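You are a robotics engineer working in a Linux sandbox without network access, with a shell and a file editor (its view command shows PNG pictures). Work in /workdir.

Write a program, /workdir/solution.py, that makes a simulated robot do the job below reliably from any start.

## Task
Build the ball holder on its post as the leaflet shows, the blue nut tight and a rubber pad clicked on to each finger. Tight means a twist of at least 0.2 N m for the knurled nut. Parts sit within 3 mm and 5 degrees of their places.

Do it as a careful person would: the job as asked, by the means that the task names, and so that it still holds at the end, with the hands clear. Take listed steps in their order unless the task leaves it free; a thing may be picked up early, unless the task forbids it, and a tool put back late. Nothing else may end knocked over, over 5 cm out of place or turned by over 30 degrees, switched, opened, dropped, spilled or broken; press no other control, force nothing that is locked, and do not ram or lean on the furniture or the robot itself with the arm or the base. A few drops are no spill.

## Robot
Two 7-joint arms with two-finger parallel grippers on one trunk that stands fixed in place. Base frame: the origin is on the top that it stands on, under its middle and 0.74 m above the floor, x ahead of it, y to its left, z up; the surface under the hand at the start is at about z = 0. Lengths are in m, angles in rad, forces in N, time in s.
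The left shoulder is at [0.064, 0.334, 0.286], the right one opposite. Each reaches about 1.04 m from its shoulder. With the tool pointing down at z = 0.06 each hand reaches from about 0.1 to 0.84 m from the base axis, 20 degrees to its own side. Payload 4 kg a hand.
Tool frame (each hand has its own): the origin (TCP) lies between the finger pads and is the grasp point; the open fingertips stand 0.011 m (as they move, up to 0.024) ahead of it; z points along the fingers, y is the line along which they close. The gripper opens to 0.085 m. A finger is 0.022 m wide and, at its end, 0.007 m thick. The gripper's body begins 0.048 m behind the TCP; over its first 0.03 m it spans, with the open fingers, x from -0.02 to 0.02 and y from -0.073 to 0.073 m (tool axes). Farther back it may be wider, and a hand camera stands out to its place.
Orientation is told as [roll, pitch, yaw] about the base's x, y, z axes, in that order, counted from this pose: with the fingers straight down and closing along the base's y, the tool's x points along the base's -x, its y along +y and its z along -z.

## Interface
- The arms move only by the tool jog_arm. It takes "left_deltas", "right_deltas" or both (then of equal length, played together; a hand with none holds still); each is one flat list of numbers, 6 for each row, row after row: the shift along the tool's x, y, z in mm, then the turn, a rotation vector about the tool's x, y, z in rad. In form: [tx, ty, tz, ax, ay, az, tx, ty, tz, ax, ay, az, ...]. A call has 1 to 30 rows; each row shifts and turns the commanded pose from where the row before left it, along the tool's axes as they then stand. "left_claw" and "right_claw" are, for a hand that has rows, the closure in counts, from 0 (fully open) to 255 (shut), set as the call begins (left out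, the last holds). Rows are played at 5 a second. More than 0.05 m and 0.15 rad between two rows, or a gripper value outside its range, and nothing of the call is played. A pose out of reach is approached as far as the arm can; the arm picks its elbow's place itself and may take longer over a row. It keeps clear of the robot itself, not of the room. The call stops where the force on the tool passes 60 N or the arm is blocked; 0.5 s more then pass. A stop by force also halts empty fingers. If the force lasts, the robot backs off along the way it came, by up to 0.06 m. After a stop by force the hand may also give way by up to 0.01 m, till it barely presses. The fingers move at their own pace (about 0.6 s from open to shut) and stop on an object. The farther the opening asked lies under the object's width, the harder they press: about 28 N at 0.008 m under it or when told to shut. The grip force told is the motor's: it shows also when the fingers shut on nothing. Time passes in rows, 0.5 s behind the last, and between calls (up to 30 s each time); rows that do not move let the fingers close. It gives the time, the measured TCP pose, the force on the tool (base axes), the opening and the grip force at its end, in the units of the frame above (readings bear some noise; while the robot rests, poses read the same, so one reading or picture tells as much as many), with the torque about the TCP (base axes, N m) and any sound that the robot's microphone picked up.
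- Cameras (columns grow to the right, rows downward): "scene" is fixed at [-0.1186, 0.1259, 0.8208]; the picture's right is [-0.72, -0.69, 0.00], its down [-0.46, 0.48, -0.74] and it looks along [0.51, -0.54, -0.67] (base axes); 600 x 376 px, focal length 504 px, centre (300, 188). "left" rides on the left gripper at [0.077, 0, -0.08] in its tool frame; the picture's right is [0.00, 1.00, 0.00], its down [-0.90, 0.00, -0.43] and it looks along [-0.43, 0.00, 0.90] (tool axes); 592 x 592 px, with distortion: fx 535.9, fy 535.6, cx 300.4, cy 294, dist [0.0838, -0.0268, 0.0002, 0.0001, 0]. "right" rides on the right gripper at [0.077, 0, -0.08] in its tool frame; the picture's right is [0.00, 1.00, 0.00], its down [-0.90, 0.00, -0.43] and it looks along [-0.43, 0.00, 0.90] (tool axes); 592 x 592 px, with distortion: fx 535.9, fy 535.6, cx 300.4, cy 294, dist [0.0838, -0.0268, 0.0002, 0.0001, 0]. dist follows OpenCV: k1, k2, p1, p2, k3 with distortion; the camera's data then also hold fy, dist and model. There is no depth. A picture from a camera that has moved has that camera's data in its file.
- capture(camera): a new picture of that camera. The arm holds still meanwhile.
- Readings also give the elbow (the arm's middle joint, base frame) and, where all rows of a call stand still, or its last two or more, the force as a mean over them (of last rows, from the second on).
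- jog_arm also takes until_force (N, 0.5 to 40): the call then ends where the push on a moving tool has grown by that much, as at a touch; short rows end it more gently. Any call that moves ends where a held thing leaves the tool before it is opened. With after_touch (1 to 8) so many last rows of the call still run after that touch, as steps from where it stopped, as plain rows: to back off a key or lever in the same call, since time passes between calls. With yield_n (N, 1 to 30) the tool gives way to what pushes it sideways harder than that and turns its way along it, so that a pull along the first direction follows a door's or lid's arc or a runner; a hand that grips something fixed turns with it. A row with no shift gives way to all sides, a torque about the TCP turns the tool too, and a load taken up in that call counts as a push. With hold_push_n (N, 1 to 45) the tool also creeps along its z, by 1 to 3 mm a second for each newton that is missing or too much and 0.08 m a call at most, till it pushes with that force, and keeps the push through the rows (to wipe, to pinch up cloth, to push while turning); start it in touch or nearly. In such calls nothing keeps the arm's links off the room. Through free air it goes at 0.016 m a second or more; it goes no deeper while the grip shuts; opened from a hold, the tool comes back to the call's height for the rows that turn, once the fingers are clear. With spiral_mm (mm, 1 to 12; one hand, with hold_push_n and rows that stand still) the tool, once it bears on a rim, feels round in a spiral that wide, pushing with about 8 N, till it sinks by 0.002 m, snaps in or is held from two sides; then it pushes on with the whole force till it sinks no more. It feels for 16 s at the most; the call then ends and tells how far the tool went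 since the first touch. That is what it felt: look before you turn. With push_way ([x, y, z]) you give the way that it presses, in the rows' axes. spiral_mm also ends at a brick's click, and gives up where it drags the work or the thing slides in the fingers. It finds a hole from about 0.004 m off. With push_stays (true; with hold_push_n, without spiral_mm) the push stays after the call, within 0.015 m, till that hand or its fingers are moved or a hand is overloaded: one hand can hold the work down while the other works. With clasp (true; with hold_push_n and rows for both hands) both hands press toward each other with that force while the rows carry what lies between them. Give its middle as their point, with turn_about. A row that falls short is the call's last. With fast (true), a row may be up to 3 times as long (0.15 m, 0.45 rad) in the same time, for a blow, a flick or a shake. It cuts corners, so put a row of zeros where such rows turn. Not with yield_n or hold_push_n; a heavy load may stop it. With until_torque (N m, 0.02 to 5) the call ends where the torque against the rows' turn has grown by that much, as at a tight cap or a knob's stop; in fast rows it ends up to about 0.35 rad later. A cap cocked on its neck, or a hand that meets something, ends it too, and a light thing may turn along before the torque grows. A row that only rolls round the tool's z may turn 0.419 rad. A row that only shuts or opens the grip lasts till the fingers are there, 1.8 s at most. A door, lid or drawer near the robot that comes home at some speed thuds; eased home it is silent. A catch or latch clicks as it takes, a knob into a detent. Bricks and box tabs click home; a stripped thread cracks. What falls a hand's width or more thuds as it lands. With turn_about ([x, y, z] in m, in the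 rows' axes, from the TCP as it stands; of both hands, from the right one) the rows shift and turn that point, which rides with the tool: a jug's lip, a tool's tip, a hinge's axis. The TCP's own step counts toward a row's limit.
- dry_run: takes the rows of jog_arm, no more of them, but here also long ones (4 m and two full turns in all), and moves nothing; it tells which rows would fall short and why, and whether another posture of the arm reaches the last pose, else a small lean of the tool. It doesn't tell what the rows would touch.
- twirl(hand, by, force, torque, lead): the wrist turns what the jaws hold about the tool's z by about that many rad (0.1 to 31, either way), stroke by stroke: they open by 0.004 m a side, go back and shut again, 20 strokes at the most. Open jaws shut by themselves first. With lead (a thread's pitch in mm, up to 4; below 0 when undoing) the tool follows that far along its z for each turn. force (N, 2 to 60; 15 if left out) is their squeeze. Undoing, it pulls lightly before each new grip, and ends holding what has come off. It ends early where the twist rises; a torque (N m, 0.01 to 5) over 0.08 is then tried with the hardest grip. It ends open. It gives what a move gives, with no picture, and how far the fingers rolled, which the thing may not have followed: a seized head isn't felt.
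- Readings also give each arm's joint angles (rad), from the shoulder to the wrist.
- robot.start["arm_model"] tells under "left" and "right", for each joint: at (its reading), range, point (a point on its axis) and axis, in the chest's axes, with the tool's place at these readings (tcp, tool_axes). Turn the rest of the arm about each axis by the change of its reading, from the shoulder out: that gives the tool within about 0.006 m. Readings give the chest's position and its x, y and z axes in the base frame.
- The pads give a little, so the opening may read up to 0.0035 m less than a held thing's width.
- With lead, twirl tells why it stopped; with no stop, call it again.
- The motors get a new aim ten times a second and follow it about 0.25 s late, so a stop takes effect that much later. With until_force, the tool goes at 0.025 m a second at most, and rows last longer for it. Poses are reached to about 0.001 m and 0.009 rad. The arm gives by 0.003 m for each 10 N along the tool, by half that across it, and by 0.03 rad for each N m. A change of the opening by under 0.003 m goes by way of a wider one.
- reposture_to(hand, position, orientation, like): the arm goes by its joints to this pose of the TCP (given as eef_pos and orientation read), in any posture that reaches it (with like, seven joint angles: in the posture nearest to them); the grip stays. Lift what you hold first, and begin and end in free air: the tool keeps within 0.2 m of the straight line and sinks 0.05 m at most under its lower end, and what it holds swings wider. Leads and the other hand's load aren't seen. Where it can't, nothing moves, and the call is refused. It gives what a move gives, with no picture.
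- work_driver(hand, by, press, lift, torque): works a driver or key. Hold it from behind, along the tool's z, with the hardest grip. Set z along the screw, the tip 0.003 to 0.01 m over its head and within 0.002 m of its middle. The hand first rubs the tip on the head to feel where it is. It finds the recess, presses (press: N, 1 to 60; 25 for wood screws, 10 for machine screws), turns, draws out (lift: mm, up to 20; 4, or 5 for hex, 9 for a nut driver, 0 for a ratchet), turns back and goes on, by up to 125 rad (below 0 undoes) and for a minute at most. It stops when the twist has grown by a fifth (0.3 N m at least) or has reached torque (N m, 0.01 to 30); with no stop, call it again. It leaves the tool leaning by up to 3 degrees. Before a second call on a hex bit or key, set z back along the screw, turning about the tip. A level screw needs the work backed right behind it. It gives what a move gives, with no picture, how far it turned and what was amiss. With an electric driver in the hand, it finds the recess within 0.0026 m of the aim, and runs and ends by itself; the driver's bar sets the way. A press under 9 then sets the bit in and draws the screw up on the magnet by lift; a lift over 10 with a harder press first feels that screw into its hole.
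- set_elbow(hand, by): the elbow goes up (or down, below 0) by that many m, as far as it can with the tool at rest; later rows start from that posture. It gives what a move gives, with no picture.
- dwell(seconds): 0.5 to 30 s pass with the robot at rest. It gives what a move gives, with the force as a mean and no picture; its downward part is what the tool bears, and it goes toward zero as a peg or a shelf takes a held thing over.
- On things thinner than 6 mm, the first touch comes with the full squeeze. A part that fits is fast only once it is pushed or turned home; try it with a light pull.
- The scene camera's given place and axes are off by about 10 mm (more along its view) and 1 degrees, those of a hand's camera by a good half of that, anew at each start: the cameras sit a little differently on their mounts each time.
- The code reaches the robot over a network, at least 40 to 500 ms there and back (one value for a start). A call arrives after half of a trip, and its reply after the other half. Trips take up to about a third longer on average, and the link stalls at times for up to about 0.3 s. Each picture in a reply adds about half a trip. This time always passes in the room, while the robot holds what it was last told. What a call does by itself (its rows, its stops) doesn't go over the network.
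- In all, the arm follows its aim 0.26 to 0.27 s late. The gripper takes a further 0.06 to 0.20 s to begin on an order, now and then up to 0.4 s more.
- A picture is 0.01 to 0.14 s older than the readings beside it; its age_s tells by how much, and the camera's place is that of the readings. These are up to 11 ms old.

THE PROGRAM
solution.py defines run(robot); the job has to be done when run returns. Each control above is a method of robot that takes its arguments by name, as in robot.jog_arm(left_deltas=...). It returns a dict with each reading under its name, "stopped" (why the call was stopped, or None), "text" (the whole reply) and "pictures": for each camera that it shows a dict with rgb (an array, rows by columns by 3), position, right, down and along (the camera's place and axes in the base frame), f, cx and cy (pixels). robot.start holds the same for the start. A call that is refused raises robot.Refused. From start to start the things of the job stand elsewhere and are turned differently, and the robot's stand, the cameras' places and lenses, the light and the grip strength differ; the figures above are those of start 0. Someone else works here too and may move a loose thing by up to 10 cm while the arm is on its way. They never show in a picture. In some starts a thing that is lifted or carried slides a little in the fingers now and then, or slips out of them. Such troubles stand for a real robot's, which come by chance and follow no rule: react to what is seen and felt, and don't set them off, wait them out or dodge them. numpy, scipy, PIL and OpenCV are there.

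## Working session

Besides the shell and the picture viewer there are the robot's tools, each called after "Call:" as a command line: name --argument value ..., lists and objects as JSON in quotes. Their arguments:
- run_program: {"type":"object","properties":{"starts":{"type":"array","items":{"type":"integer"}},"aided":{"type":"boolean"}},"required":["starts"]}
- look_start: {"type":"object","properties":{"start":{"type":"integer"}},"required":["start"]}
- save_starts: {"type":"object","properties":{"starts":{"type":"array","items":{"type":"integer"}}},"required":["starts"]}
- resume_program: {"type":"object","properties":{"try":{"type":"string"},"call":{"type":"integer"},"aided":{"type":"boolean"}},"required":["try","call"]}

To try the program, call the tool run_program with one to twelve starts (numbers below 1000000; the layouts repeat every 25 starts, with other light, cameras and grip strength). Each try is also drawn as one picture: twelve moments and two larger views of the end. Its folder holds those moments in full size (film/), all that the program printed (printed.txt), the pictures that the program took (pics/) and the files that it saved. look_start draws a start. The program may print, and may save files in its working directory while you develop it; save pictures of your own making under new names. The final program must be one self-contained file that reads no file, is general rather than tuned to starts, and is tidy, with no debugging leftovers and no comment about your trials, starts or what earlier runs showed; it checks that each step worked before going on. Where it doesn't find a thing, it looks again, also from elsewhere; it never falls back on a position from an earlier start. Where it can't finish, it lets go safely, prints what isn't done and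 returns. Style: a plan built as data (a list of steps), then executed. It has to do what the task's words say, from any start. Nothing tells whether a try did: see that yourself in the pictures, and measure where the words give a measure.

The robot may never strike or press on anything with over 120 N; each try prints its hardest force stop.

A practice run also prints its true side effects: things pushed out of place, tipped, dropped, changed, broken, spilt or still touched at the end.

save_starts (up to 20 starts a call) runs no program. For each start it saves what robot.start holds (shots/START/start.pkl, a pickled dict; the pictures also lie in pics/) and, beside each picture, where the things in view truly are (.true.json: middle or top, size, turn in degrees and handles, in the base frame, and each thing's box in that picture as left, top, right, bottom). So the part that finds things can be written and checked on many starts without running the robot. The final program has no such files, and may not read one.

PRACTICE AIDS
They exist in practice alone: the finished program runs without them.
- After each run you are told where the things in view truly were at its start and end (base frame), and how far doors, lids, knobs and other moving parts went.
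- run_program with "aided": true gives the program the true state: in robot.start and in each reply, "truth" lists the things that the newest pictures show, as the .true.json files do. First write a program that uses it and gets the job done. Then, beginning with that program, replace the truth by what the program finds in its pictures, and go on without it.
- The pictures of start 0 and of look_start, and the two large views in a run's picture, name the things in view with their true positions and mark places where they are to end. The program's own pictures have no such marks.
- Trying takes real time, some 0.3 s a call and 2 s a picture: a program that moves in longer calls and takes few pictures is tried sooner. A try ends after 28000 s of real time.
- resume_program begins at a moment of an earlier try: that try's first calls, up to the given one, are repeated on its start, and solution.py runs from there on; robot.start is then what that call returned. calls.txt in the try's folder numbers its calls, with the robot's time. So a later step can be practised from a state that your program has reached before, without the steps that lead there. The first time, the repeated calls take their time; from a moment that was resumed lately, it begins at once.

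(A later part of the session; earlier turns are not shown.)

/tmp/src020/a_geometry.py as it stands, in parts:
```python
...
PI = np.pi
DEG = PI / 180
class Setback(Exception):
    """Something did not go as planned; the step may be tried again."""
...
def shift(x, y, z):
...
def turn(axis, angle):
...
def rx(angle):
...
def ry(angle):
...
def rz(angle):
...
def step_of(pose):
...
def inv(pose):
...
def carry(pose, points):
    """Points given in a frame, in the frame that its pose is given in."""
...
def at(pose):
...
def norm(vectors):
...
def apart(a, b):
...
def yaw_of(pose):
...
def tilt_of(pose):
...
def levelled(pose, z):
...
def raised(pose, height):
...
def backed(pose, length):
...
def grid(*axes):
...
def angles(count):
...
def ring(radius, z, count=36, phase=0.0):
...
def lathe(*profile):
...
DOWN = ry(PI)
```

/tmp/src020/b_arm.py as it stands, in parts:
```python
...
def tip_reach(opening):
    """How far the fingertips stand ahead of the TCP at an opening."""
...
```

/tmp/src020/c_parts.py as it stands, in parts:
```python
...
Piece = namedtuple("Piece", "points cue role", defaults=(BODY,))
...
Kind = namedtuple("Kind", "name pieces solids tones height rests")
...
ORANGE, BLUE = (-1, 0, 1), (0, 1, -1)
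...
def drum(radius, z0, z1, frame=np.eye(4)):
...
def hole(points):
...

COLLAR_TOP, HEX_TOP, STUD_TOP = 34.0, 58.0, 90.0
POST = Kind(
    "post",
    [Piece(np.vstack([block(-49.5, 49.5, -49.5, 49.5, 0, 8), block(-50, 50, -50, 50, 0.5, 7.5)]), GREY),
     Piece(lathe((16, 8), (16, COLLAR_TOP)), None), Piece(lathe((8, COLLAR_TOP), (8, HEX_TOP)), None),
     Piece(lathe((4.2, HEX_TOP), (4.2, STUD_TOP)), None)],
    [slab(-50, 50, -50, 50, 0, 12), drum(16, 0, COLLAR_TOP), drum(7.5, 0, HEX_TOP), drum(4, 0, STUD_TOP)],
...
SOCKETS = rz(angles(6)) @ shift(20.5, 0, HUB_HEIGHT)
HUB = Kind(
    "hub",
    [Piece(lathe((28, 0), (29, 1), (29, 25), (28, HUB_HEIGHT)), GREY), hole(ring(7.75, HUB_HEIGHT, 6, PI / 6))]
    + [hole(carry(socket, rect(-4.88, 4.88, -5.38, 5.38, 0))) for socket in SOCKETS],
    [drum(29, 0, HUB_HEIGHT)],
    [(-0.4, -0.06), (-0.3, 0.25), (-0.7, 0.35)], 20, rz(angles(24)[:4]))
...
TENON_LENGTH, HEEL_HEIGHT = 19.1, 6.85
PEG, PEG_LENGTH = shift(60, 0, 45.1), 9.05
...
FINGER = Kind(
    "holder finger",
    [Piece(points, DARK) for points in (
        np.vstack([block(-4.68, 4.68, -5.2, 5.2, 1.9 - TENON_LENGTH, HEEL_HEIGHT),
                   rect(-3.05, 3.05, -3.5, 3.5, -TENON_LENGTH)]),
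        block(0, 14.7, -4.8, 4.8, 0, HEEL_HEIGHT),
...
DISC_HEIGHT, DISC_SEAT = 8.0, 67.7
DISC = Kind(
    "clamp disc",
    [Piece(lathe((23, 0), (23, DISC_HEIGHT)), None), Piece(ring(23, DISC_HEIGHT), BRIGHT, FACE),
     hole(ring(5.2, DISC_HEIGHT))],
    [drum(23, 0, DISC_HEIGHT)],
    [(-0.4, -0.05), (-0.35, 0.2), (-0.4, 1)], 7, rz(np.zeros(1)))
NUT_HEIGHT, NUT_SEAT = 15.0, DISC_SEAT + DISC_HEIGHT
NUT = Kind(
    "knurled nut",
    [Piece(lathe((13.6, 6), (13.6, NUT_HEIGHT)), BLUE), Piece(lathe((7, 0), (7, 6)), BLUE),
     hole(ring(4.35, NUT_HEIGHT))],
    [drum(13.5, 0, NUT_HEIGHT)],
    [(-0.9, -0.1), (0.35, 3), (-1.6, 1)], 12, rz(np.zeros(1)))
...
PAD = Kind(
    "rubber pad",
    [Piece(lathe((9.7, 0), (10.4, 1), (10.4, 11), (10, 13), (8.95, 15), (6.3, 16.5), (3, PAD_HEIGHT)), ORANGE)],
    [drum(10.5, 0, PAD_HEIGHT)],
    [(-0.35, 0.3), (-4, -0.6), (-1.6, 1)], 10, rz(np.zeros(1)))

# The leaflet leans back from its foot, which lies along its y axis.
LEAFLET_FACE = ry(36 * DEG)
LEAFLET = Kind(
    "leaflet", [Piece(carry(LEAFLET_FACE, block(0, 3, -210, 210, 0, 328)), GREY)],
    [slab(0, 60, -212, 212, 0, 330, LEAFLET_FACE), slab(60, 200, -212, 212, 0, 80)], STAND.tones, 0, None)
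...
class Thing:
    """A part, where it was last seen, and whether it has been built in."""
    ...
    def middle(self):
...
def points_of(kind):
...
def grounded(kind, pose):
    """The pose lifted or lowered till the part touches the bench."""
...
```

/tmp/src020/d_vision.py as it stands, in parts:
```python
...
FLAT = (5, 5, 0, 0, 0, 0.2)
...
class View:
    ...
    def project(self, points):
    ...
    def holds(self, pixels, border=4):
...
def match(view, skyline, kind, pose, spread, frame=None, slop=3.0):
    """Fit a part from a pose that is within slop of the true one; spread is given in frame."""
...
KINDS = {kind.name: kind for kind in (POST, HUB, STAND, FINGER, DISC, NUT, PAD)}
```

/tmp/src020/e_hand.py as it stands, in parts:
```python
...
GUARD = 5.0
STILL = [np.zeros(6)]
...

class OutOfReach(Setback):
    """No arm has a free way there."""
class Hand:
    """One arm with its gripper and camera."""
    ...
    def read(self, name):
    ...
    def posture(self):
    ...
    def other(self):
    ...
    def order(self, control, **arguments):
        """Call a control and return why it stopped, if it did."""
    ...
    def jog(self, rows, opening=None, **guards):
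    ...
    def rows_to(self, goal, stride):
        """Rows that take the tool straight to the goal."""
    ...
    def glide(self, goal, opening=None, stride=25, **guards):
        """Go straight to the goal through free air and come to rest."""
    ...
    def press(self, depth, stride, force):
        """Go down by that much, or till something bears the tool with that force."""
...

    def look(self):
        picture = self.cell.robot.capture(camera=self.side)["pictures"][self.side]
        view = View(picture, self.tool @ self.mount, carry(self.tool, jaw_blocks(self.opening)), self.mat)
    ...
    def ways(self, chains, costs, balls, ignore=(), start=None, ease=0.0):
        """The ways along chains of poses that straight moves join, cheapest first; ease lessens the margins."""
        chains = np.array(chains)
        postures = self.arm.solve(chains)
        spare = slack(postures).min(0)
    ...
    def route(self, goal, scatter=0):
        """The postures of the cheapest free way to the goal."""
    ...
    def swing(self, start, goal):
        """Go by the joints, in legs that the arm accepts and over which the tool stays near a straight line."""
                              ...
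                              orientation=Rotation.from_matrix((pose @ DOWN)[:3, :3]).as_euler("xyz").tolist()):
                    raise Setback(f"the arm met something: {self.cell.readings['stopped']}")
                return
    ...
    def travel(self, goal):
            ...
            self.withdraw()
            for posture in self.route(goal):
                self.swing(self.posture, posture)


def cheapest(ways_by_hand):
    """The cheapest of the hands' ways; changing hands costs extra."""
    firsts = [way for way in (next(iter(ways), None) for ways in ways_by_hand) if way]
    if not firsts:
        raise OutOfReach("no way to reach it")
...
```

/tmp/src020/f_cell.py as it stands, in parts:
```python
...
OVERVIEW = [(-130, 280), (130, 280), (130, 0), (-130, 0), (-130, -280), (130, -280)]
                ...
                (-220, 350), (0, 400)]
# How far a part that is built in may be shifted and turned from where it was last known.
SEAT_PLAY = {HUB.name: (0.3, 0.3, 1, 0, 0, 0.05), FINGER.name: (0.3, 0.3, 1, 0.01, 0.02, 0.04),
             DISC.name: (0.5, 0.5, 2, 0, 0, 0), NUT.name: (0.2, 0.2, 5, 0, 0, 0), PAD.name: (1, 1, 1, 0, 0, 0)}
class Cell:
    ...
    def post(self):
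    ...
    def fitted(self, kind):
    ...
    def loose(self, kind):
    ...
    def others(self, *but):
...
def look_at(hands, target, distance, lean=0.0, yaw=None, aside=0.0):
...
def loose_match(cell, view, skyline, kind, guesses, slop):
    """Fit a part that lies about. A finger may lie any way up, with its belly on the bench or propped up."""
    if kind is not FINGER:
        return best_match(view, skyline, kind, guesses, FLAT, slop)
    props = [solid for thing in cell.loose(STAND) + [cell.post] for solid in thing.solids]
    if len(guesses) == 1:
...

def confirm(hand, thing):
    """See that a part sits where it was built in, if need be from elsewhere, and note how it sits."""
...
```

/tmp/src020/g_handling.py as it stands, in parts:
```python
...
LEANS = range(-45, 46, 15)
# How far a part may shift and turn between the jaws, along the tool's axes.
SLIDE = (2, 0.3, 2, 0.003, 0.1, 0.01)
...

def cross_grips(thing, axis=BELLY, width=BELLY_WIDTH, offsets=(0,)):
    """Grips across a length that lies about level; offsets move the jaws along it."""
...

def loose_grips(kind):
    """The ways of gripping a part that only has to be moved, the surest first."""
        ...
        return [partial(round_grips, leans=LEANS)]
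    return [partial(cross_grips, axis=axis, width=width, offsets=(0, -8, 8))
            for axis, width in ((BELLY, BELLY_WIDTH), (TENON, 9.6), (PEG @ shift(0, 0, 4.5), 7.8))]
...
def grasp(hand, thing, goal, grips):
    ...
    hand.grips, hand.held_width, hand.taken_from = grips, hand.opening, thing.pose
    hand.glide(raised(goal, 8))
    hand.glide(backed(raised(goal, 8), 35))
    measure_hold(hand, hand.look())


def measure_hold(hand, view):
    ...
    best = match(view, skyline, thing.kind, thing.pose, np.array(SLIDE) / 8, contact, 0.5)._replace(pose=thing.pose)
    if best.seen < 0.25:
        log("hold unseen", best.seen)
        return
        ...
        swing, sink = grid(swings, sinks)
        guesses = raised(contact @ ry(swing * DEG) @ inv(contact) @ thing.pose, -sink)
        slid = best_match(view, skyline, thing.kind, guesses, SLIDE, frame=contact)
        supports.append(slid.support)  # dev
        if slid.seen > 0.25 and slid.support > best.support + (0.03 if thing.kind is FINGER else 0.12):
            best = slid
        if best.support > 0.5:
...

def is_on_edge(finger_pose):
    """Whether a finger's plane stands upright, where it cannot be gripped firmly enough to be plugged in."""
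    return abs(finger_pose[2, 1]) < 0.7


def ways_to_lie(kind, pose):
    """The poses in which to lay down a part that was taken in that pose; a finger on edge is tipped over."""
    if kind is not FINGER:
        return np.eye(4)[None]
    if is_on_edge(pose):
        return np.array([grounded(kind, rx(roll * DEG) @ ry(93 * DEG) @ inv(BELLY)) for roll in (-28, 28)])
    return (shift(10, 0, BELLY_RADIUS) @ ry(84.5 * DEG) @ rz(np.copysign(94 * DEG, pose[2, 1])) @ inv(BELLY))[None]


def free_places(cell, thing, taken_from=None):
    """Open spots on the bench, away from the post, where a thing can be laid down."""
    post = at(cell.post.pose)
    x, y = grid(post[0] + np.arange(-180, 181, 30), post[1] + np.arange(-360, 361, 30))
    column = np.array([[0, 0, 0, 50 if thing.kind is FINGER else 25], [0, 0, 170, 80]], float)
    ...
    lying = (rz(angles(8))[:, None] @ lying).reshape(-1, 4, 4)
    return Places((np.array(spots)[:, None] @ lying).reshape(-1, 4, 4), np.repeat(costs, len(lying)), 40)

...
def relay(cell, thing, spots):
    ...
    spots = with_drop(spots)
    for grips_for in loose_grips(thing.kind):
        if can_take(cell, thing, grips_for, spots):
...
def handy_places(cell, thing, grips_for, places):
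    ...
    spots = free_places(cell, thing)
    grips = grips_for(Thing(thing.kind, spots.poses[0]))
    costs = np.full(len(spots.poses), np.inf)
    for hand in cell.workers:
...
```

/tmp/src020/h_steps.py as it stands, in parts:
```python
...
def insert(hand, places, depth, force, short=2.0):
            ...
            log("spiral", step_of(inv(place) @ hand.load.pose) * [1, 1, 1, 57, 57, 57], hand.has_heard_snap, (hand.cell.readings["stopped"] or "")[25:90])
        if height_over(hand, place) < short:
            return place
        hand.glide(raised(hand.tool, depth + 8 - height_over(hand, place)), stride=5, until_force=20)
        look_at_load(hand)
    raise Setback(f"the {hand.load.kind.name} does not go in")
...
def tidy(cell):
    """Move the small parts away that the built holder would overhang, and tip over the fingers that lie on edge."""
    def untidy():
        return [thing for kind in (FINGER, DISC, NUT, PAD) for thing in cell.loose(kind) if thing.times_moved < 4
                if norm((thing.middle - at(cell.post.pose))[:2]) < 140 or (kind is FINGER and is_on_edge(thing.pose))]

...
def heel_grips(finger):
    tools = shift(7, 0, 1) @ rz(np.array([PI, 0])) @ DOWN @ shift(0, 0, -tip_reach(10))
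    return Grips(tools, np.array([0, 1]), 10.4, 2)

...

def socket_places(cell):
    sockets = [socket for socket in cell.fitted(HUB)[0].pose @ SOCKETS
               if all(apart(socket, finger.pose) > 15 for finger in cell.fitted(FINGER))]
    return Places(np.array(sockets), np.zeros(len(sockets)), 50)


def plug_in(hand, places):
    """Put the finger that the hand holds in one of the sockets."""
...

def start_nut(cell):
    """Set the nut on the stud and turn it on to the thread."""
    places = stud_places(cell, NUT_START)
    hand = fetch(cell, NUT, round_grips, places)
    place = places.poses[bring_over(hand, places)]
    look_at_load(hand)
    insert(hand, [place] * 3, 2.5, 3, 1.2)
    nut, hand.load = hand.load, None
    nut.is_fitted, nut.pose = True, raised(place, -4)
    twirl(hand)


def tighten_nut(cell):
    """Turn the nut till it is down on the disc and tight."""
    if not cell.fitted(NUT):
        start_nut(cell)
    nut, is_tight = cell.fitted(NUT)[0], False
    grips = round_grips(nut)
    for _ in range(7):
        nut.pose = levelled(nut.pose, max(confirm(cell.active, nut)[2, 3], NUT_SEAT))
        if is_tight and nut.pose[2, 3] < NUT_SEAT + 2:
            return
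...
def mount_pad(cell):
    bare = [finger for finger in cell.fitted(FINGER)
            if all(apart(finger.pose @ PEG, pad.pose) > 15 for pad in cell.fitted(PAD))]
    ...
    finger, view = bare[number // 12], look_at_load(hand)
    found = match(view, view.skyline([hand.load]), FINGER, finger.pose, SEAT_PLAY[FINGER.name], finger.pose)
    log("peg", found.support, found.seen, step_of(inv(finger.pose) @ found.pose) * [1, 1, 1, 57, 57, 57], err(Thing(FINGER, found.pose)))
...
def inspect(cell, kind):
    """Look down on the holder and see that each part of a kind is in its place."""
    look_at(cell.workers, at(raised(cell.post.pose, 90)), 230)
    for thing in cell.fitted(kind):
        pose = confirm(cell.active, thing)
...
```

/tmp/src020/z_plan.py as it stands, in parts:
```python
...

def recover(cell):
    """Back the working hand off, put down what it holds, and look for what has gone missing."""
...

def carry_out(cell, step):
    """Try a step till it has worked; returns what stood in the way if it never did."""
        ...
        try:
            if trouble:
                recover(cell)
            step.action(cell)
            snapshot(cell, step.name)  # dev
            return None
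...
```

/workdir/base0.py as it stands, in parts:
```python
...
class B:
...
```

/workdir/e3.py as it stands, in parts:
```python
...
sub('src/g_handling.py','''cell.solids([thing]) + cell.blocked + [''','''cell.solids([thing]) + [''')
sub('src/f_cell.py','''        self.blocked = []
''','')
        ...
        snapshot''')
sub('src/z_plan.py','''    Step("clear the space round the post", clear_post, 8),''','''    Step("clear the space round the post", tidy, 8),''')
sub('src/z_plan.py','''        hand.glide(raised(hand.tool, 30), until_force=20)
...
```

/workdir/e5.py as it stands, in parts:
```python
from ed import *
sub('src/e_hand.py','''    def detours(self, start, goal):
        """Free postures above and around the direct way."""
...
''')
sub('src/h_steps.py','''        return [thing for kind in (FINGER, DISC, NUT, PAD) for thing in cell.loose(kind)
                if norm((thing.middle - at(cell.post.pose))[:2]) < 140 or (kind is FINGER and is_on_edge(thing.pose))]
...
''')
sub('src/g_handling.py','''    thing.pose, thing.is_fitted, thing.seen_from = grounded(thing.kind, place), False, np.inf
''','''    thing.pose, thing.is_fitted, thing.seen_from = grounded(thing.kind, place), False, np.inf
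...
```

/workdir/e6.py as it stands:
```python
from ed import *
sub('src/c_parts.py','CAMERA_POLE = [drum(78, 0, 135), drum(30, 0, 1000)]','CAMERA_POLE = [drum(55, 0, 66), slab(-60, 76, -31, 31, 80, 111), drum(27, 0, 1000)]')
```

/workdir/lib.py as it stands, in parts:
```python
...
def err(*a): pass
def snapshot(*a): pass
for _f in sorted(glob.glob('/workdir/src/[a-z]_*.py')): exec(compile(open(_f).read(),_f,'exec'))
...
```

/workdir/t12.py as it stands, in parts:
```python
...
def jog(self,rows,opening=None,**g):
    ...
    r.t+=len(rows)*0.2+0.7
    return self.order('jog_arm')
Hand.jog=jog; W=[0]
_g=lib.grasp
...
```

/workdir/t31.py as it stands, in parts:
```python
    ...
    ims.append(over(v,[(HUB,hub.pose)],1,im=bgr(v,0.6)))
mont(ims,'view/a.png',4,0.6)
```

```bash
cd /workdir; cat > e7.py <<'E'
from ed import *
# ---- hand
f='src/e_hand.py'
sub(f,'''    def look(self):
''','''    def roll(self, angle, **guards):
        """Turn the load about its own axis, which lies along the tool's."""
        count = int(abs(angle) / 0.4) + 1
        self.jog(count * [[0, 0, 0, 0, 0, angle / count]] + STILL, turn_about=(at(self.hold) / 1000).tolist(), **guards)

    def weigh(self):
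        self.order("dwell", seconds=2)
        return -self.read("wrist_force")[2]

    def look(self):
''')
sub(f,'''        chains = np.array(chains)
''','''        if not len(costs):
            return
        chains = np.array(chains)
''')
sub(f,'''class OutOfReach(Setback):''','''class Blocked(Setback):
    """The arm has met something on its way."""


class OutOfReach(Setback):''')
sub(f,'''raise Setback(f"the arm met something''','''raise Blocked(f"the arm met something''')
sub(f,'''            for posture in self.route(goal):
                self.swing(self.posture, posture)
''','''            for posture in self.route(goal):
                start = self.posture
                try:
                    self.swing(start, posture)
                except Blocked:
                    self.swing(self.posture, start)
                    raise
''')
# ---- cell
f='src/f_cell.py'
cut(f,'def confirm(hand, thing):',None,'''def open_seats(cell, kind):
    """The places on the holder, as far as it is built, that still wait for a part of a kind."""
    if kind is FINGER:
        seats = [socket for hub in cell.fitted(HUB) for socket in hub.pose @ SOCKETS]
    elif kind is PAD:
        seats = [shift(*at(finger.pose @ PEG)) for finger in cell.fitted(FINGER)]
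    else:
        seats = [levelled(cell.post.pose, SEAT_HEIGHTS[kind.name]) @ rz(PI / 6)] if kind.name in SEAT_HEIGHTS else []
    taken = [thing.pose for thing in cell.things if thing.kind is kind]
    return np.reshape([seat for seat in seats if all(apart(seat, pose) > 15 for pose in taken)], (-1, 4, 4))


def seated_match(cell, view, thing):
    above = [other for other in cell.others(thing) if other.kind is not POST and other.middle[2] > thing.middle[2] - 5]
    return match(view, view.skyline(above), thing.kind, thing.pose, SEAT_PLAY[thing.kind.name], thing.pose)


def look_at_holder(cell):
    return look_at(cell.workers, at(raised(cell.post.pose, 90)), 230)[1]


def search_holder(cell):
    """See whether a missing part has come to sit in its seat. A pad there has not been heard to click, so it is loose."""
    seats = [(KINDS[name], seat) for name in missing(cell) for seat in open_seats(cell, KINDS[name])]
    view = look_at_holder(cell) if seats else None
    for kind, seat in seats:
        found = max((seated_match(cell, view, Thing(kind, raised(seat, height))) for height in (0, 4, 8)),
                    key=lambda m: m.support)
        log("seat", kind.name, found.support, found.seen, at(found.pose) - at(seat))
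        if found.support > 0.55 and found.seen > 0.35:
            cell.things.append(Thing(kind, found.pose, kind is not PAD))


def confirm(hand, thing):
    """See that a part sits where it was built in, if need be from elsewhere; returns how it sits."""
    cell, view = hand.cell, hand.look()
    for lean in (0.25, 0.5, None):
        found = seated_match(cell, view, thing)
        log("confirm", thing.kind.name, found.support, found.seen, step_of(inv(thing.pose) @ found.pose) * [1, 1, 1, 57, 57, 57], err(Thing(thing.kind, found.pose)))
        if found.support > 0.4 and found.seen > 0.35:
            return found.pose
        if lean:
            _, view = look_at(cell.workers, thing.middle, 200, lean)
    cell.things.remove(thing)
    raise Setback(f"the {thing.kind.name} does not sit in its place")
''')
sub(f,'''# How far a part that is built in may''','''SEAT_HEIGHTS = {HUB.name: COLLAR_TOP, DISC.name: DISC_SEAT, NUT.name: NUT_SEAT}
# How far a part that is built in may''')
# ---- handling
f='src/g_handling.py'
sub(f,'''    hand.glide(raised(goal, 8))
    hand.glide(backed(raised(goal, 8), 35))
    measure_hold(hand, hand.look())
''','''    lift(hand, 8)
    hand.glide(backed(hand.tool, 35))
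    measure_hold(hand, hand.look())


def lift(hand, height):
    """Lift the load straight up, and a finger at least out of its socket.

    A tenon that sticks takes the hub along, which is felt by its weight and pushed back.
    """
    sockets = [socket for hub in hand.cell.fitted(HUB) for socket in hub.pose @ SOCKETS if hand.load.kind is FINGER]
    sunk = max([TENON_LENGTH - apart(hand.load.pose, socket) for socket in sockets] + [0])
    goal = raised(hand.tool, max(height, sunk + 3))
    if sunk > 4:
        hand.glide(raised(hand.tool, sunk + 1), stride=5, until_force=20)
        if hand.weigh() > FINGER_AND_HALF_HUB:
            hand.press(sunk + 12, 1, 8)
            hand.cell.things.remove(release(hand))
            raise Setback("the finger sticks in the hub")
    hand.glide(goal, stride=5, until_force=20)
''')
sub(f,'''# How far a part may shift and turn between''','''HEEL_WIDTH = 10.4
FINGER_AND_HALF_HUB = 0.55
# How far a part may shift and turn between''')
sub(f,'''    if best.seen < 0.25:
''','''    if best.seen < 0.25 or hand.grips.width == HEEL_WIDTH:
''')
sub(f,'''        guesses = raised(contact @ ry(swing * DEG) @ inv(contact) @ thing.pose, -sink)
''','''        sag = -sink[:, None] * contact[2, :3] * [1, 0, 1]
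        guesses = contact @ shift(*sag.T) @ ry(swing * DEG) @ inv(contact) @ thing.pose
''')
sub(f,'''        if slid.seen > 0.25 and slid.support > best.support + (0.03 if thing.kind is FINGER else 0.12):
''','''        if slid.seen > 0.25 and slid.support > max(best.support + (0.03 if thing.kind is FINGER else 0.12), 0.45):
''')
sub(f,'''    return Places((np.array(spots)[:, None] @ lying)''','''    return Places((np.reshape(spots, (-1, 1, 4, 4)) @ lying)''')
sub(f,'''    grips = grips_for(Thing(thing.kind, spots.poses[0]))
''','''    grips = grips_for(Thing(thing.kind, ways_to_lie(thing.kind, thing.pose)[0]))
''')
# ---- steps
f='src/h_steps.py'
sub(f,'''        if height_over(hand, place) < short:
            return place
        hand.glide(raised(hand.tool, depth + 8 - height_over(hand, place)), stride=5, until_force=20)
''','''        if short < height_over(hand, place) < depth - 3:
            hand.jog(hand.rows_to(tool_for(hand, place, height_over(hand, place)), 1), until_force=GUARD)
            hand.press(height_over(hand, place) + 7, 1, force)
            log("recentred", step_of(inv(place) @ hand.load.pose) * [1, 1, 1, 57, 57, 57])
        if height_over(hand, place) < short:
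            return place
        lift(hand, depth + 8 - height_over(hand, place))
''')
sub(f,"np.array([0, 1]), 10.4, 2)","np.array([0, 1]), HEEL_WIDTH, 2)")
cut(f,'def socket_places(cell):','def plug_in','''def socket_places(cell):
    sockets = open_seats(cell, FINGER)
    return Places(sockets, np.zeros(len(sockets)), 50)


''')
cut(f,'def start_nut(cell):','def tighten_nut','''def start_nut(cell):
    """Set the nut on the stud and turn it under a light push, till its thread holds against a pull."""
    places = stud_places(cell, NUT_START)
    hand = fetch(cell, NUT, round_grips, places)
    bring_over(hand, places)
    for _ in range(3):
        hand.roll(hand.arm.sign * hand.posture[6] - 2.7)
        look_at_load(hand)
        place = insert(hand, [shift(*at(places.poses[0])) @ rz(yaw_of(hand.load.pose))] * 3, 2.5, 3, 1.2)
        hand.roll(5.4, hold_push_n=3, until_torque=0.2)
        log("turned", height_over(hand, place), hand.posture[6], hand.cell.readings["stopped"])
        if hand.jog(hand.rows_to(raised(hand.tool, 5), 0.5), until_force=4):
            nut, hand.load = hand.load, None
            nut.is_fitted, nut.pose = True, raised(place, -4)
            twirl(hand)
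            return
        lift(hand, 20)
    raise Setback("the nut does not catch the thread")


''')
cut(f,'    bare = [finger','    found = match(view, view.skyline([hand.load])','''    poses = (open_seats(cell, PAD)[:, None] @ rz(angles(12))).reshape(-1, 4, 4)
    places = Places(poses, np.zeros(len(poses)), 35)
    hand = fetch(cell, PAD, round_grips, places)
    number = bring_over(hand, places)
    finger, view = min(cell.fitted(FINGER), key=lambda thing: apart(thing.pose @ PEG, poses[number])), look_at_load(hand)
''')
sub(f,'''    look_at(cell.workers, at(raised(cell.post.pose, 90)), 230)
''','''    look_at_holder(cell)
''')
# ---- plan
f='src/z_plan.py'
cut(f,'def recover(cell):','def carry_out','''def let_go(cell):
    """Back the working hand off and put down what it holds."""
    hand = cell.active
    if hand.load:
        if hand.load.pose[2, 3] < 120:
            lift(hand, 30)
        lay_down(hand, with_drop(free_places(cell, hand.load, hand.taken_from)))
    else:
        hand.jog(STILL, hand.opening + 4)
        hand.glide(backed(hand.tool, RETREAT), until_force=GUARD)


def recover(cell):
    """Let go, and look for what has gone missing: where the hand was, on the holder, then all over the bench."""
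    here = at(cell.active.tool)[:2]
    let_go(cell)
    if cell.fitted(LEAFLET):
        search(cell, [here - at(cell.post.pose)[:2]], 420)
        search_holder(cell)
        search(cell, OVERVIEW, 420)


def give_up(cell):
    let_go(cell)
    stand_clear(cell)


''')
sub(f,'''        if trouble:
            print(''','''        if trouble:
            if cell.workers:
                carry_out(cell, Step("let go", give_up, 2))
            print(''')
E
python e7.py && python build.py dev && python t12.py 0 21 2>&1 | tail -5; grep -n "snapshot find the parts\|snapshot clear\|snapshot put the disc" runs/020_start*/log.txt
```

```text
1882 lines
    ~~~~~~~~~~^^^^^^^^^^^^^^^^^^^^
  File "/workdir/src/e_hand.py", line 66, in order
    self.cell.readings = getattr(self.cell.robot, control)(**arguments)
                         ~~~~~~~^^^^^^^^^^^^^^^^^^^^^^^^^^
AttributeError: 'Fake' object has no attribute 'dwell'
runs/020_start0/log.txt:30:[39 64] == snapshot find the parts
runs/020_start0/log.txt:55:[115 215] == snapshot clear the space round the post
runs/020_start0/log.txt:172:[379 768] == snapshot put the disc on the fingers' heels
runs/020_start1/log.txt:38:[60 103] == snapshot find the parts
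runs/020_start1/log.txt:51:[97 192] == snapshot clear the space round the post
runs/020_start1/log.txt:158:[343 695] == snapshot put the disc on the fingers' heels
runs/020_start2/log.txt:38:[58 106] == snapshot find the parts
runs/020_start2/log.txt:75:[173 323] == snapshot clear the space round the post
runs/020_start2/log.txt:211:[494 1098] == snapshot put the disc on the fingers' heels
runs/020_start21/log.txt:38:[68 122] == snapshot find the parts
runs/020_start21/log.txt:57:[127 263] == snapshot clear the space round the post
runs/020_start21/log.txt:241:[569 1342] == snapshot put the disc on the fingers' heels
runs/020_start3/log.txt:38:[60 119] == snapshot find the parts
runs/020_start3/log.txt:63:[135 291] == snapshot clear the space round the post
runs/020_start3/log.txt:176:[400 930] == snapshot put the disc on the fingers' heels
runs/020_start4/log.txt:38:[61 96] == snapshot find the parts
runs/020_start4/log.txt:63:[138 241] == snapshot clear the space round the post
runs/020_start4/log.txt:191:[453 853] == snapshot put the disc on the fingers' heels
runs/020_start5/log.txt:38:[59 100] == snapshot find the parts
runs/020_start5/log.txt:69:[155 272] == snapshot clear the space round the post
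runs/020_start5/log.txt:210:[485 974] == snapshot put the disc on the fingers' heels
runs/020_start6/log.txt:38:[59 89] == snapshot find the parts
runs/020_start6/log.txt:88:[215 380] == snapshot clear the space round the post
```

```bash
cd /workdir; cat > e8.py <<'E'
from ed import *
f='src/c_parts.py'
sub(f,'''COLLAR_TOP, HEX_TOP, STUD_TOP''','''def tumbles(points, *tilts):
    """The rest poses of a round part: upright, on its head, and at these tilts toward twelve sides."""
    yaw, tilt = np.c_[[0, 0], [0, PI], grid(angles(12), tilts)]
    poses = rz(yaw) @ ry(tilt) @ shift(0, 0, -points[:, 2].max() / 2)
    return raised(poses, -carry(poses, points)[..., 2].min(-1))


COLLAR_TOP, HEX_TOP, STUD_TOP''')
cut(f,'NUT = Kind(','# The leaflet leans','''NUT_HEAD, NUT_BOSS = lathe((13.6, 6), (13.6, NUT_HEIGHT)), lathe((7, 0), (7, 6))
NUT = Kind(
    "knurled nut",
    [Piece(NUT_HEAD, BLUE), Piece(NUT_BOSS, BLUE), hole(ring(4.35, NUT_HEIGHT))],
    [drum(13.5, 0, NUT_HEIGHT)],
    [(-0.9, -0.1), (0.35, 3), (-1.6, 1)], 12, tumbles(np.vstack([NUT_HEAD, NUT_BOSS]), PI / 2, 42.3 * DEG))

PAD_HEIGHT = 17.4
PAD_CAP = lathe((9.7, 0), (10.4, 1), (10.4, 11), (10, 13), (8.95, 15), (6.3, 16.5), (3, PAD_HEIGHT))
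PAD = Kind(
    "rubber pad",
    [Piece(PAD_CAP, ORANGE)],
    [drum(10.5, 0, PAD_HEIGHT)],
    [(-0.35, 0.3), (-4, -0.6), (-1.6, 1)], 10, tumbles(PAD_CAP, PI / 2))

''')
f='src/g_handling.py'
sub(f,'''def cross_grips(''','''def tipping_grips(thing):
    """Slanting grips on a round part that has fallen over, by which it can be given a quarter turn."""
    width, up = ROUND[thing.kind.name][0], thing.pose[2, :3]
    end = shift(0, 0, points_of(thing.kind)[:, 2].max()) @ rx(PI) if is_on_head(thing.pose) else rz(np.arctan2(up[1], up[0]))
    lean, yaw = grid(np.array([53, -37]) * DEG, angles(8))
    tips = shift(np.sign(lean) * (11 * np.cos(lean) + 2 - width / 2), 0, 11 * np.abs(np.sin(lean)) + 2)
    return Grips(end @ rz(yaw) @ tips @ ry(lean) @ DOWN @ shift(0, 0, -tip_reach(width)), 0 * lean, width, 6)


def cross_grips(''')
cut(f,'def loose_grips(kind):','    return [partial(cross_grips','''def loose_grips(thing):
    """The ways of gripping a part that only has to be moved, the surest first."""
    if thing.kind is not FINGER:
        return [tipping_grips if lies_badly(thing) else partial(round_grips, leans=LEANS)]
''')
sub(f,'loose_grips(thing.kind)','loose_grips(thing)')
cut(f,'def is_on_edge(finger_pose):','    if is_on_edge(pose):','''def is_on_edge(finger_pose):
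    """Whether a finger's plane stands upright, where it cannot be gripped firmly enough to be plugged in."""
    return abs(finger_pose[2, 1]) < 0.7


def is_on_head(pose):
    return pose[2, 2] < -0.7


def lies_badly(thing):
    return is_on_edge(thing.pose) if thing.kind is FINGER else tilt_of(thing.pose) > 0.5


def ways_to_lie(kind, pose):
    """The poses in which to lay down a part that was taken in that pose; one that lay badly is tipped over."""
    if kind is not FINGER:
        return kind.rests[2] @ rz(angles(8)) if is_on_head(pose) else np.eye(4)[None]
''')
f='src/h_steps.py'
sub(f,'''or (kind is FINGER and is_on_edge(thing.pose))]''','''or lies_badly(thing)]''')
sub(f,'and tip over the fingers that lie on edge','and tip over those that lie badly')
f='src/f_cell.py'
sub(f,'''    if kind is not FINGER:
        return best_match(view, skyline, kind, guesses, FLAT, slop)
''','''    if kind in (NUT, PAD) and DEV.get('tumble') != 'see':
        return best_match(view, skyline, kind, [guesses[0] if DEV.get('tumble') else shift(*Thing(kind, guesses[0]).middle[:2], at(grounded(kind, guesses[0]))[2] * -1 + guesses[0][2, 3])], FLAT, slop)
    if kind is not FINGER:
        return best_match(view, skyline, kind, guesses, FLAT, slop)
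''')
E
python e8.py; cat >> fake.py <<'E'
    def dwell(s,**k): s.r['stopped']=None; s.r['left_wrist_force']=s.r['right_wrist_force']=[0,0,0]; return s.r
E
cat > x3.py <<'E'
def txt(hand): return ' | '.join(l for l in hand.cell.readings['text'].split('\n') if l and not l.startswith(('left', 'right', 'chest', 'clock', 'truth')))[:260]
def tr(name): return [(np.round(np.array(x['centre']) * 1000, 1).tolist(), x['tilt']) for x in (DEV['truth']['things'] if isinstance(DEV['truth'], dict) else DEV['truth']) if name in x['name']]
def nut_test(cell):
    places = stud_places(cell, NUT_START)
    hand = fetch(cell, NUT, round_grips, places)
    bring_over(hand, places)
    for n, chunks in enumerate((1, 6, 6, 6, 1)):
        hand.roll(hand.arm.sign * hand.posture[6] - 2.7); log('unwound', hand.posture, txt(hand))
        look_at_load(hand)
        place = insert(hand, [shift(*at(places.poses[0])) @ rz(yaw_of(hand.load.pose))] * 3, 2.5, 3, 1.2)
        log('set', height_over(hand, place))
        done = 0
        for k in range(chunks):
            hand.roll(5.4 / chunks, hold_push_n=3, until_torque=0.2); done += 5.4 / chunks
            log('turned', k, step_of(inv(place) @ hand.load.pose), hand.posture[6], hand.read('wrist_force'), txt(hand))
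            s = hand.jog(hand.rows_to(raised(hand.tool, 5), 0.5), until_force=4)
            log(' pull', height_over(hand, place), s)
            if s: break
            hand.press(8, 0.6, 2.5)
        if s:
            hand.roll(-done - 0.2); log('back', height_over(hand, place), hand.read('wrist_force'))
            s = hand.jog(hand.rows_to(raised(hand.tool, 8), 0.5), until_force=4); log(' pull', height_over(hand, place), s)
            if s: break
        lift(hand, 25)
    if not s: lay_down(hand, with_drop(free_places(cell, hand.load, hand.taken_from)))
    else: hand.load.is_fitted = True; release(hand)
def views(cell, thing):
    for d, lean in ((420, 0), (200, 0.25), (180, 0.5)):
        look_at(cell.workers, thing.middle, d, lean); log('view', thing.kind.name, tilt_of(thing.pose), thing.middle, tr(thing.kind.name))
def tip_to(cell, thing, lying, grips_for):
    spots = free_places(cell, Thing(thing.kind, thing.pose) if 0 else thing, np.eye(4))
    n = len(lying); spots = with_drop(Places((spots.poses[:, None] @ lying).reshape(-1, 4, 4), np.repeat(spots.costs, n), 40))
    lay_down(take(cell, thing, grips_for, spots), spots); views(cell, thing)
def from_bottom(thing):
    F = shift(0, 0, points_of(thing.kind)[:, 2].max()) @ rx(PI); g = tipping_grips(Thing(thing.kind, thing.pose @ F))
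    return g._replace(tools=F @ g.tools)
def tumble_test(cell, kind):
    thing = cell.loose(kind)[0]; DEV['tumble'] = 'keep'
    tip_to(cell, thing, kind.rests[2] @ rz(angles(8)), tipping_grips)
    tip_to(cell, thing, kind.rests[1][None], from_bottom)
    for _ in range(2):
        log('relay', relay(cell, thing, free_places(cell, thing))); views(cell, thing)
def run(robot):
    cv2.setNumThreads(1)
    cell, name = restore(robot, '/workdir/runs/020_start1/state_60.pkl')
    for job in (partial(tumble_test, kind=PAD), partial(tumble_test, kind=NUT), nut_test):
        try: job(cell)
        except Exception:
            log(traceback.format_exc()[-500:]); recover(cell)
E
python build.py dev x3.py; sed -i 's/^def snapshot(\*a): pass/def snapshot(*a): pass\nDEV={}/' lib.py; python t12.py 0 21 2>&1 | tail -5 | cut -c1-300
```

```text
1960 lines
    ~~~~~~~~^^^^^^^^^^^^^^^^^^^^^^^^^^^^^^^^^^^^^^^^^^^^^^^^^^^^^^^^^^^^^^^^^^^^^^^^^^^^^^^^^^^^^^^^^^^^^^^^^^^^^^^^
  File "/workdir/t12.py", line 18, in jog
    assert slack(q)>0,q
           ^^^^^^^^^^
AssertionError: [-0.54  0.2   0.    2.2  -3.14 -0.74 -0.44]
```

```bash
cd /workdir; python - <<'E'
from ed import *
sub('t12.py',"    return self.order('jog_arm')\n","    return self.order('jog_arm') or g.get('until_force')==4\n")
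sub('t12.py',"Hand.jog=jog; W=[0]","Hand.jog=jog; W=[0]; Hand.roll=lambda *a,**k:None")
E
python t12.py 0 21 2>&1 | tail -5 | cut -c1-400
```

```text
0 cpu 66 sim 569 r:ger7/76r:ger20/2r:pad21/0r:pad21/15| r:hub58/45r:hub58/0>0 | r:ger20/15>86 r:ger20/9>85 r:ger20/9>85 r:ger20/38>69 r:ger20/27>66 r:ger10/1>0 r:ger20/14r:ger20/28>65 | r:isc45/0>0 | r:nut27/0>0 tw tw tw | | r:pad21/0>0 r:pad21/0>0 r:pad21/0>0 r:pad21/0>0 r:pad21/14r:pad21/0>0 r:pad21/30r:pad21/0>0 | | 
21 cpu 88 sim 671 r:ger20/23r:ger20/19r:pad21/30| r:hub58/0>0 | l:ger20/38>70 l:ger20/28>65 r:ger20/37>70 r:ger10/1>0 r:ger20/48>69 r:ger10/1>0 r:ger20/15l:ger20/28>65 l:ger10/1>0 l:ger20/24l:ger20/28>65 | r:isc45/0>0 | l:nut27/0>0 tw tw tw | | l:pad21/0>0 l:pad21/0>0 r:pad21/0>0 l:pad21/0>0 l:pad21/0>0 l:pad21/14l:pad21/0>0 | | 
```

Call:
resume_program --try "020_start1" --call 60 --aided true

```text
start 1: the program ran to its end; ended at 296 s after 101 calls; force stops 0; side effects: holder nut is still touched; picture: runs/021_start1/film.png
truly, at the start (base frame, m): holder hub middle [0.288, 0.136, 0.013], turned -113.0 degrees; holder finger middle [0.106, 0.115, 0.009], turned 87.0 degrees; holder finger middle [0.349, 0.38, 0.01], turned 129.0 degrees; holder finger middle [0.131, -0.011, 0.01], turned -128.0 degrees; holder finger middle [0.488, 0.079, 0.009], turned -147.0 degrees; holder finger middle [0.236, 0.026, 0.011], turned 171.0 degrees; holder finger middle [0.489, -0.198, 0.009], turned -85.0 degrees; clamp disc middle [0.164, -0.194, 0.004], turned -160.0 degrees; knurled nut middle [0.254, -0.117, 0.008], turned -87.0 degrees; rubber pad middle [0.113, 0.268, 0.009], turned -131.0 degrees; rubber pad middle [0.218, 0.198, 0.009], turned 87.0 degrees; rubber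 pad middle [0.261, 0.22, 0.009], turned 64.0 degrees; rubber pad middle [0.31, -0.284, 0.009], turned -10.0 degrees; rubber pad middle [0.364, -0.314, 0.009], turned -170.0 degrees; rubber pad middle [0.444, -0.03, 0.009], turned 128.0 degrees; finger stand middle [0.39, -0.195, 0.011], turned -90.0 degrees
truly, at the end (base frame, m): holder hub middle [0.288, 0.136, 0.013], turned -113.0 degrees; holder finger middle [0.106, 0.115, 0.009], turned 87.0 degrees; holder finger middle [0.349, 0.38, 0.01], turned 129.0 degrees; holder finger middle [0.131, -0.011, 0.01], turned -128.0 degrees; holder finger middle [0.488, 0.079, 0.009], turned -147.0 degrees; holder finger middle [0.236, 0.026, 0.011], turned 171.0 degrees; holder finger middle [0.489, -0.198, 0.009], turned -85.0 degrees; clamp disc middle [0.164, -0.194, 0.004], turned -160.0 degrees; knurled nut middle [0.278, -0.111, 0.066], turned 142.0 degrees; rubber pad middle [0.113, 0.268, 0.009], turned -131.0 degrees; rubber pad middle [0.194, 0.2, 0.01], turned 1.0 degrees; rubber pad middle [0.261, 0.22, 0.009], turned 64.0 degrees; rubber pad middle [0.31, -0.284, 0.009], turned -10.0 degrees; rubber pad middle [0.364, -0.314, 0.009], turned -170.0 degrees; finger stand middle [0.39, -0.195, 0.011], turned -90.0 degrees; finger stand middle [0.39, 0.235, 0.011], turned -90.0 degrees
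oad, hand.taken_from)))
    ~~~~~~~~^^^^^^^^^^^^^^^^^^^^^^^^^^^^^^^^^^^^^^^^^^^^^^^^^^^^^^^^^^^^^^^^
  File "solution.py", line 1484, in lay_down
    place = places.poses[bring_over(hand, places)]
                         ~~~~~~~~~~^^^^^^^^^^^^^^
  File "solution.py", line 1401, in bring_over
    way = cheapest([chain.from_iterable(placing_ways(hand, hand.load, hand.hold, hand.grips, places, ease=ease)
                                        for ease in (0, 1, 2))])
  File "solution.py", line 916, in cheapest
    raise OutOfReach("no way to reach it")
<run_path>.OutOfReach: no way to reach it

t 295.5 cpu 55 calls 161
```

```bash
cd /workdir; cat runs/021_start1/log.txt | cut -c1-330 | grep -v '^  *[~^]*$' | head -70
```

```text
[63 111] take rubber pad left [217.5  197.41   5.  ] 205.53 [-0.14 -1.27  0.    0.    0.   -0.01] 2.46 10 E[-0.5 -0.6 -0.3  0.   0. ]
[67 122] grasp rubber pad 19.20 [ 0.8 -0.2 -0.5]
[70 124] hold rubber pad (0.91, 0.91) 0.57 [ 0.  0.  0.  0. -0. -0.] E[ 0.2 -0.9  0.2  0.  -1. ]
[72 133] carry 6 1.18 [-0.32  1.25 -1.04  1.92  0.44  1.3   2.12]
[74 134] hold rubber pad (0.88, 0.91) 0.57 [-0.  0. -0.  0.  0.  0.] E[-0.  -0.4  1.4  0.   0. ]
[76 139] relay rubber pad [191.09 199.81  11.61] 1.22
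[83 151] view rubber pad 1.57 [189.85 199.86  10.4 ] (((113.00, 268.00, 9.00), 0), ((194.00, 200.00, 10.00), 86), ((261.00, 220.00, 9.00), 0), ((310.00, -284.00, 9.00), 0), ((364.00, -314.00, 9.00), 0), ((444.00, -30.00, 9.00), 0))
[86 154] view rubber pad 1.57 [189.85 199.86  10.4 ] (((113.00, 268.00, 9.00), 0), ((194.00, 200.00, 10.00), 86), ((261.00, 220.00, 9.00), 0), ((310.00, -284.00, 9.00), 0), ((364.00, -314.00, 9.00), 0), ((444.00, -30.00, 9.00), 0))
[89 157] view rubber pad 1.57 [189.85 199.86  10.4 ] (((113.00, 268.00, 9.00), 0), ((194.00, 200.00, 10.00), 86), ((261.00, 220.00, 9.00), 0), ((310.00, -284.00, 9.00), 0), ((364.00, -314.00, 9.00), 0), ((444.00, -30.00, 9.00), 0))
[89 157] ne], from_bottom)
  File "solution.py", line 1872, in tip_to
    lay_down(take(cell, thing, grips_for, spots), spots); views(cell, thing)
  File "solution.py", line 1314, in take
    way = cheapest(taking_ways(hand, thing, grips, places) for hand in cell.workers)
  File "solution.py", line 916, in cheapest
    raise OutOfReach("no way to reach it")
<run_path>.OutOfReach: no way to reach it

[95 168] take knurled nut left [ 254.22 -117.26    6.  ] 208.89 [-0.32 -0.42  0.    0.    0.    0.03] 1.75 0 E[ 0.2 -0.3 -0.5  0.   0. ]
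[99 178] grasp knurled nut 26.90 [ 0.4 -0.1  0.3]
[102 181] hold knurled nut (0.49, 0.58, 0.60) 0.79 [ 0.  0.  0.  0. -0.  0.] E[ 0.   0.2  0.3  0.  -1. ]
[104 190] carry 36 0.41 [ 1.17  0.92 -0.67  1.8   1.32  1.23  0.56]
[106 191] hold knurled nut (0.59, 0.74) 0.78 [ 0.74  0.32 -1.67  0.    4.99 -0.05] E[-1.3 -0.1  0.6  0.  -5.1]
[108 195] relay knurled nut [ 255.88 -130.13   15.03] 1.45
[115 208] view knurled nut 1.57 [ 260.39 -132.34   13.6 ] (((257.00, -132.00, 14.00), 90))
[118 211] view knurled nut 1.57 [ 260.39 -132.34   13.6 ] (((257.00, -132.00, 14.00), 90))
[121 214] view knurled nut 1.57 [ 260.39 -132.34   13.6 ] (((257.00, -132.00, 14.00), 90))
[124 218] take knurled nut left [ 258.23 -132.15   13.6 ] 197.18 [0.   0.4  2.17 0.05 0.   0.  ] 2.19 0 E[-0.3 -0.2 -0.4  0.   0. ]
[128 227] grasp knurled nut 28.00 [-0.8  1.1  0.5]
[131 229] hold knurled nut (0.54, 0.65) 0.87 [ 0.  0.  0. -0.  0.  0.] E[ 0.  -0.3 -0.2  0.   0. ]
[133 239] carry 5 1.06 [ 0.03  1.29 -1.05  1.76  0.14  0.59  1.62]
[135 240] hold knurled nut (0.41, 0.59) 0.88 [-2.42 -0.16 -1.87  0.02 21.91  0.07] E[  0.4   0.2  -0.6   0.  -21. ]
[137 244] relay knurled nut [ 255.32 -130.81   12.61] 3.61
[144 254] view knurled nut 3.14 [ 256.23 -129.94    9.  ] (((256.00, -130.00, 8.00), 180))
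[147 257] view knurled nut 3.14 [ 256.23 -129.94    9.  ] (((256.00, -130.00, 8.00), 180))
[150 260] view knurled nut 3.14 [ 256.23 -129.94    9.  ] (((256.00, -130.00, 8.00), 180))
[153 268] take knurled nut left [ 255.96 -130.      9.  ] 194.91 [-0.24 -0.14  0.    0.    0.    0.04] 1.80 0 E[-0.  -0.  -0.5  0.  -0. ]
[157 278] grasp knurled nut 27.80 [-0.3 -0.4  0.4]
[160 281] hold knurled nut (0.50, 0.63) 0.89 [-2.34 -0.01 -2.24  0.02 20.59  0.33] E[ -0.2   0.1   0.    0.  -20.7]
[160 281] 
  File "solution.py", line 1484, in lay_down
    place = places.poses[bring_over(hand, places)]
  File "solution.py", line 1401, in bring_over
    way = cheapest([chain.from_iterable(placing_ways(hand, hand.load, hand.hold, hand.grips, places, ease=ease)
                                        for ease in (0, 1, 2))])
  File "solution.py", line 916, in cheapest
    raise OutOfReach("no way to reach it")
<run_path>.OutOfReach: no way to reach it

[161 296] Traceback (most recent call last):
  File "solution.py", line 1886, in run
    try: job(cell)
  File "solution.py", line 1881, in tumble_test
    log('relay', relay(cell, thing, free_places(cell, thing))); views(cell, thing)
  File "solution.py", line 1509, in relay
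    lay_down(take(cell, thing, grips_for, spots), spots)
  File "solution.py", line 1484, in lay_down
    place = places.poses[bring_over(hand, places)]
  File "solution.py", line 1401, in bring_over
    way = cheapest([chain.from_iterable(placing_ways(hand, hand.load, hand.hold, hand.grips, places, ease=ease)
                                        for ease in (0, 1, 2))])
  File "solution.py", line 916, in cheapest
    raise OutOfReach("no way to reach it")
<run_path>.OutOfReach: no way to reach it

During handling of the above exception, another exception occurred:

Traceback (most recent call last):
  File "solution.py", line 1957, in run
    try: _run(Proxy(robot))
```

```bash
cd /workdir; rm -f view/*; cat > t37.py <<'E'
from lib import *
run=sys.argv[1]; D=bycall(run); ims=[]
for a in sys.argv[2:]:
    k,name=a.split(':'); d=D[int(k)]; v=mkview(d)
    ts=[Thing(KINDS[n],p) for n,p,f in d['things'] if name in n]
    t=max(ts,key=lambda t:tilt_of(t.pose)-apart(t.pose,d['tool'])/1000)
    c=v.project(t.middle[None])[0]; r=int(24*v.focal[0]/norm(t.middle-at(v.pose)))
    im=cv2.getRectSubPix(bgr(v,0.7),(2*r,2*r),tuple(map(float,c))); im=cv2.resize(im,(200,200),interpolation=cv2.INTER_CUBIC)
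    cv2.putText(im,k,(2,14),0,0.5,(255,255,255)); ims.append(im)
while len(ims)%6: ims.append(ims[0]*0)
cv2.imwrite('view/a.png',np.vstack([np.hstack(ims[i:i+6]) for i in range(0,len(ims),6)]))
E
python - <<'E'
import os; os.chdir('/workdir')
from lib import *
print(sorted(bycall('021_start1')))
E
python t37.py 021_start1 63:pad 70:pad 74:pad 80:pad 83:pad 86:pad 89:pad 95:nut 102:nut 106:nut 112:nut 115:nut 118:nut 121:nut 124:nut 131:nut 135:nut 141:nut 144:nut 147:nut 150:nut 153:nut 160:nut
```

```text
[63, 70, 74, 80, 83, 86, 89, 95, 102, 106, 112, 115, 118, 121, 124, 131, 135, 141, 144, 147, 150, 153, 160]
```

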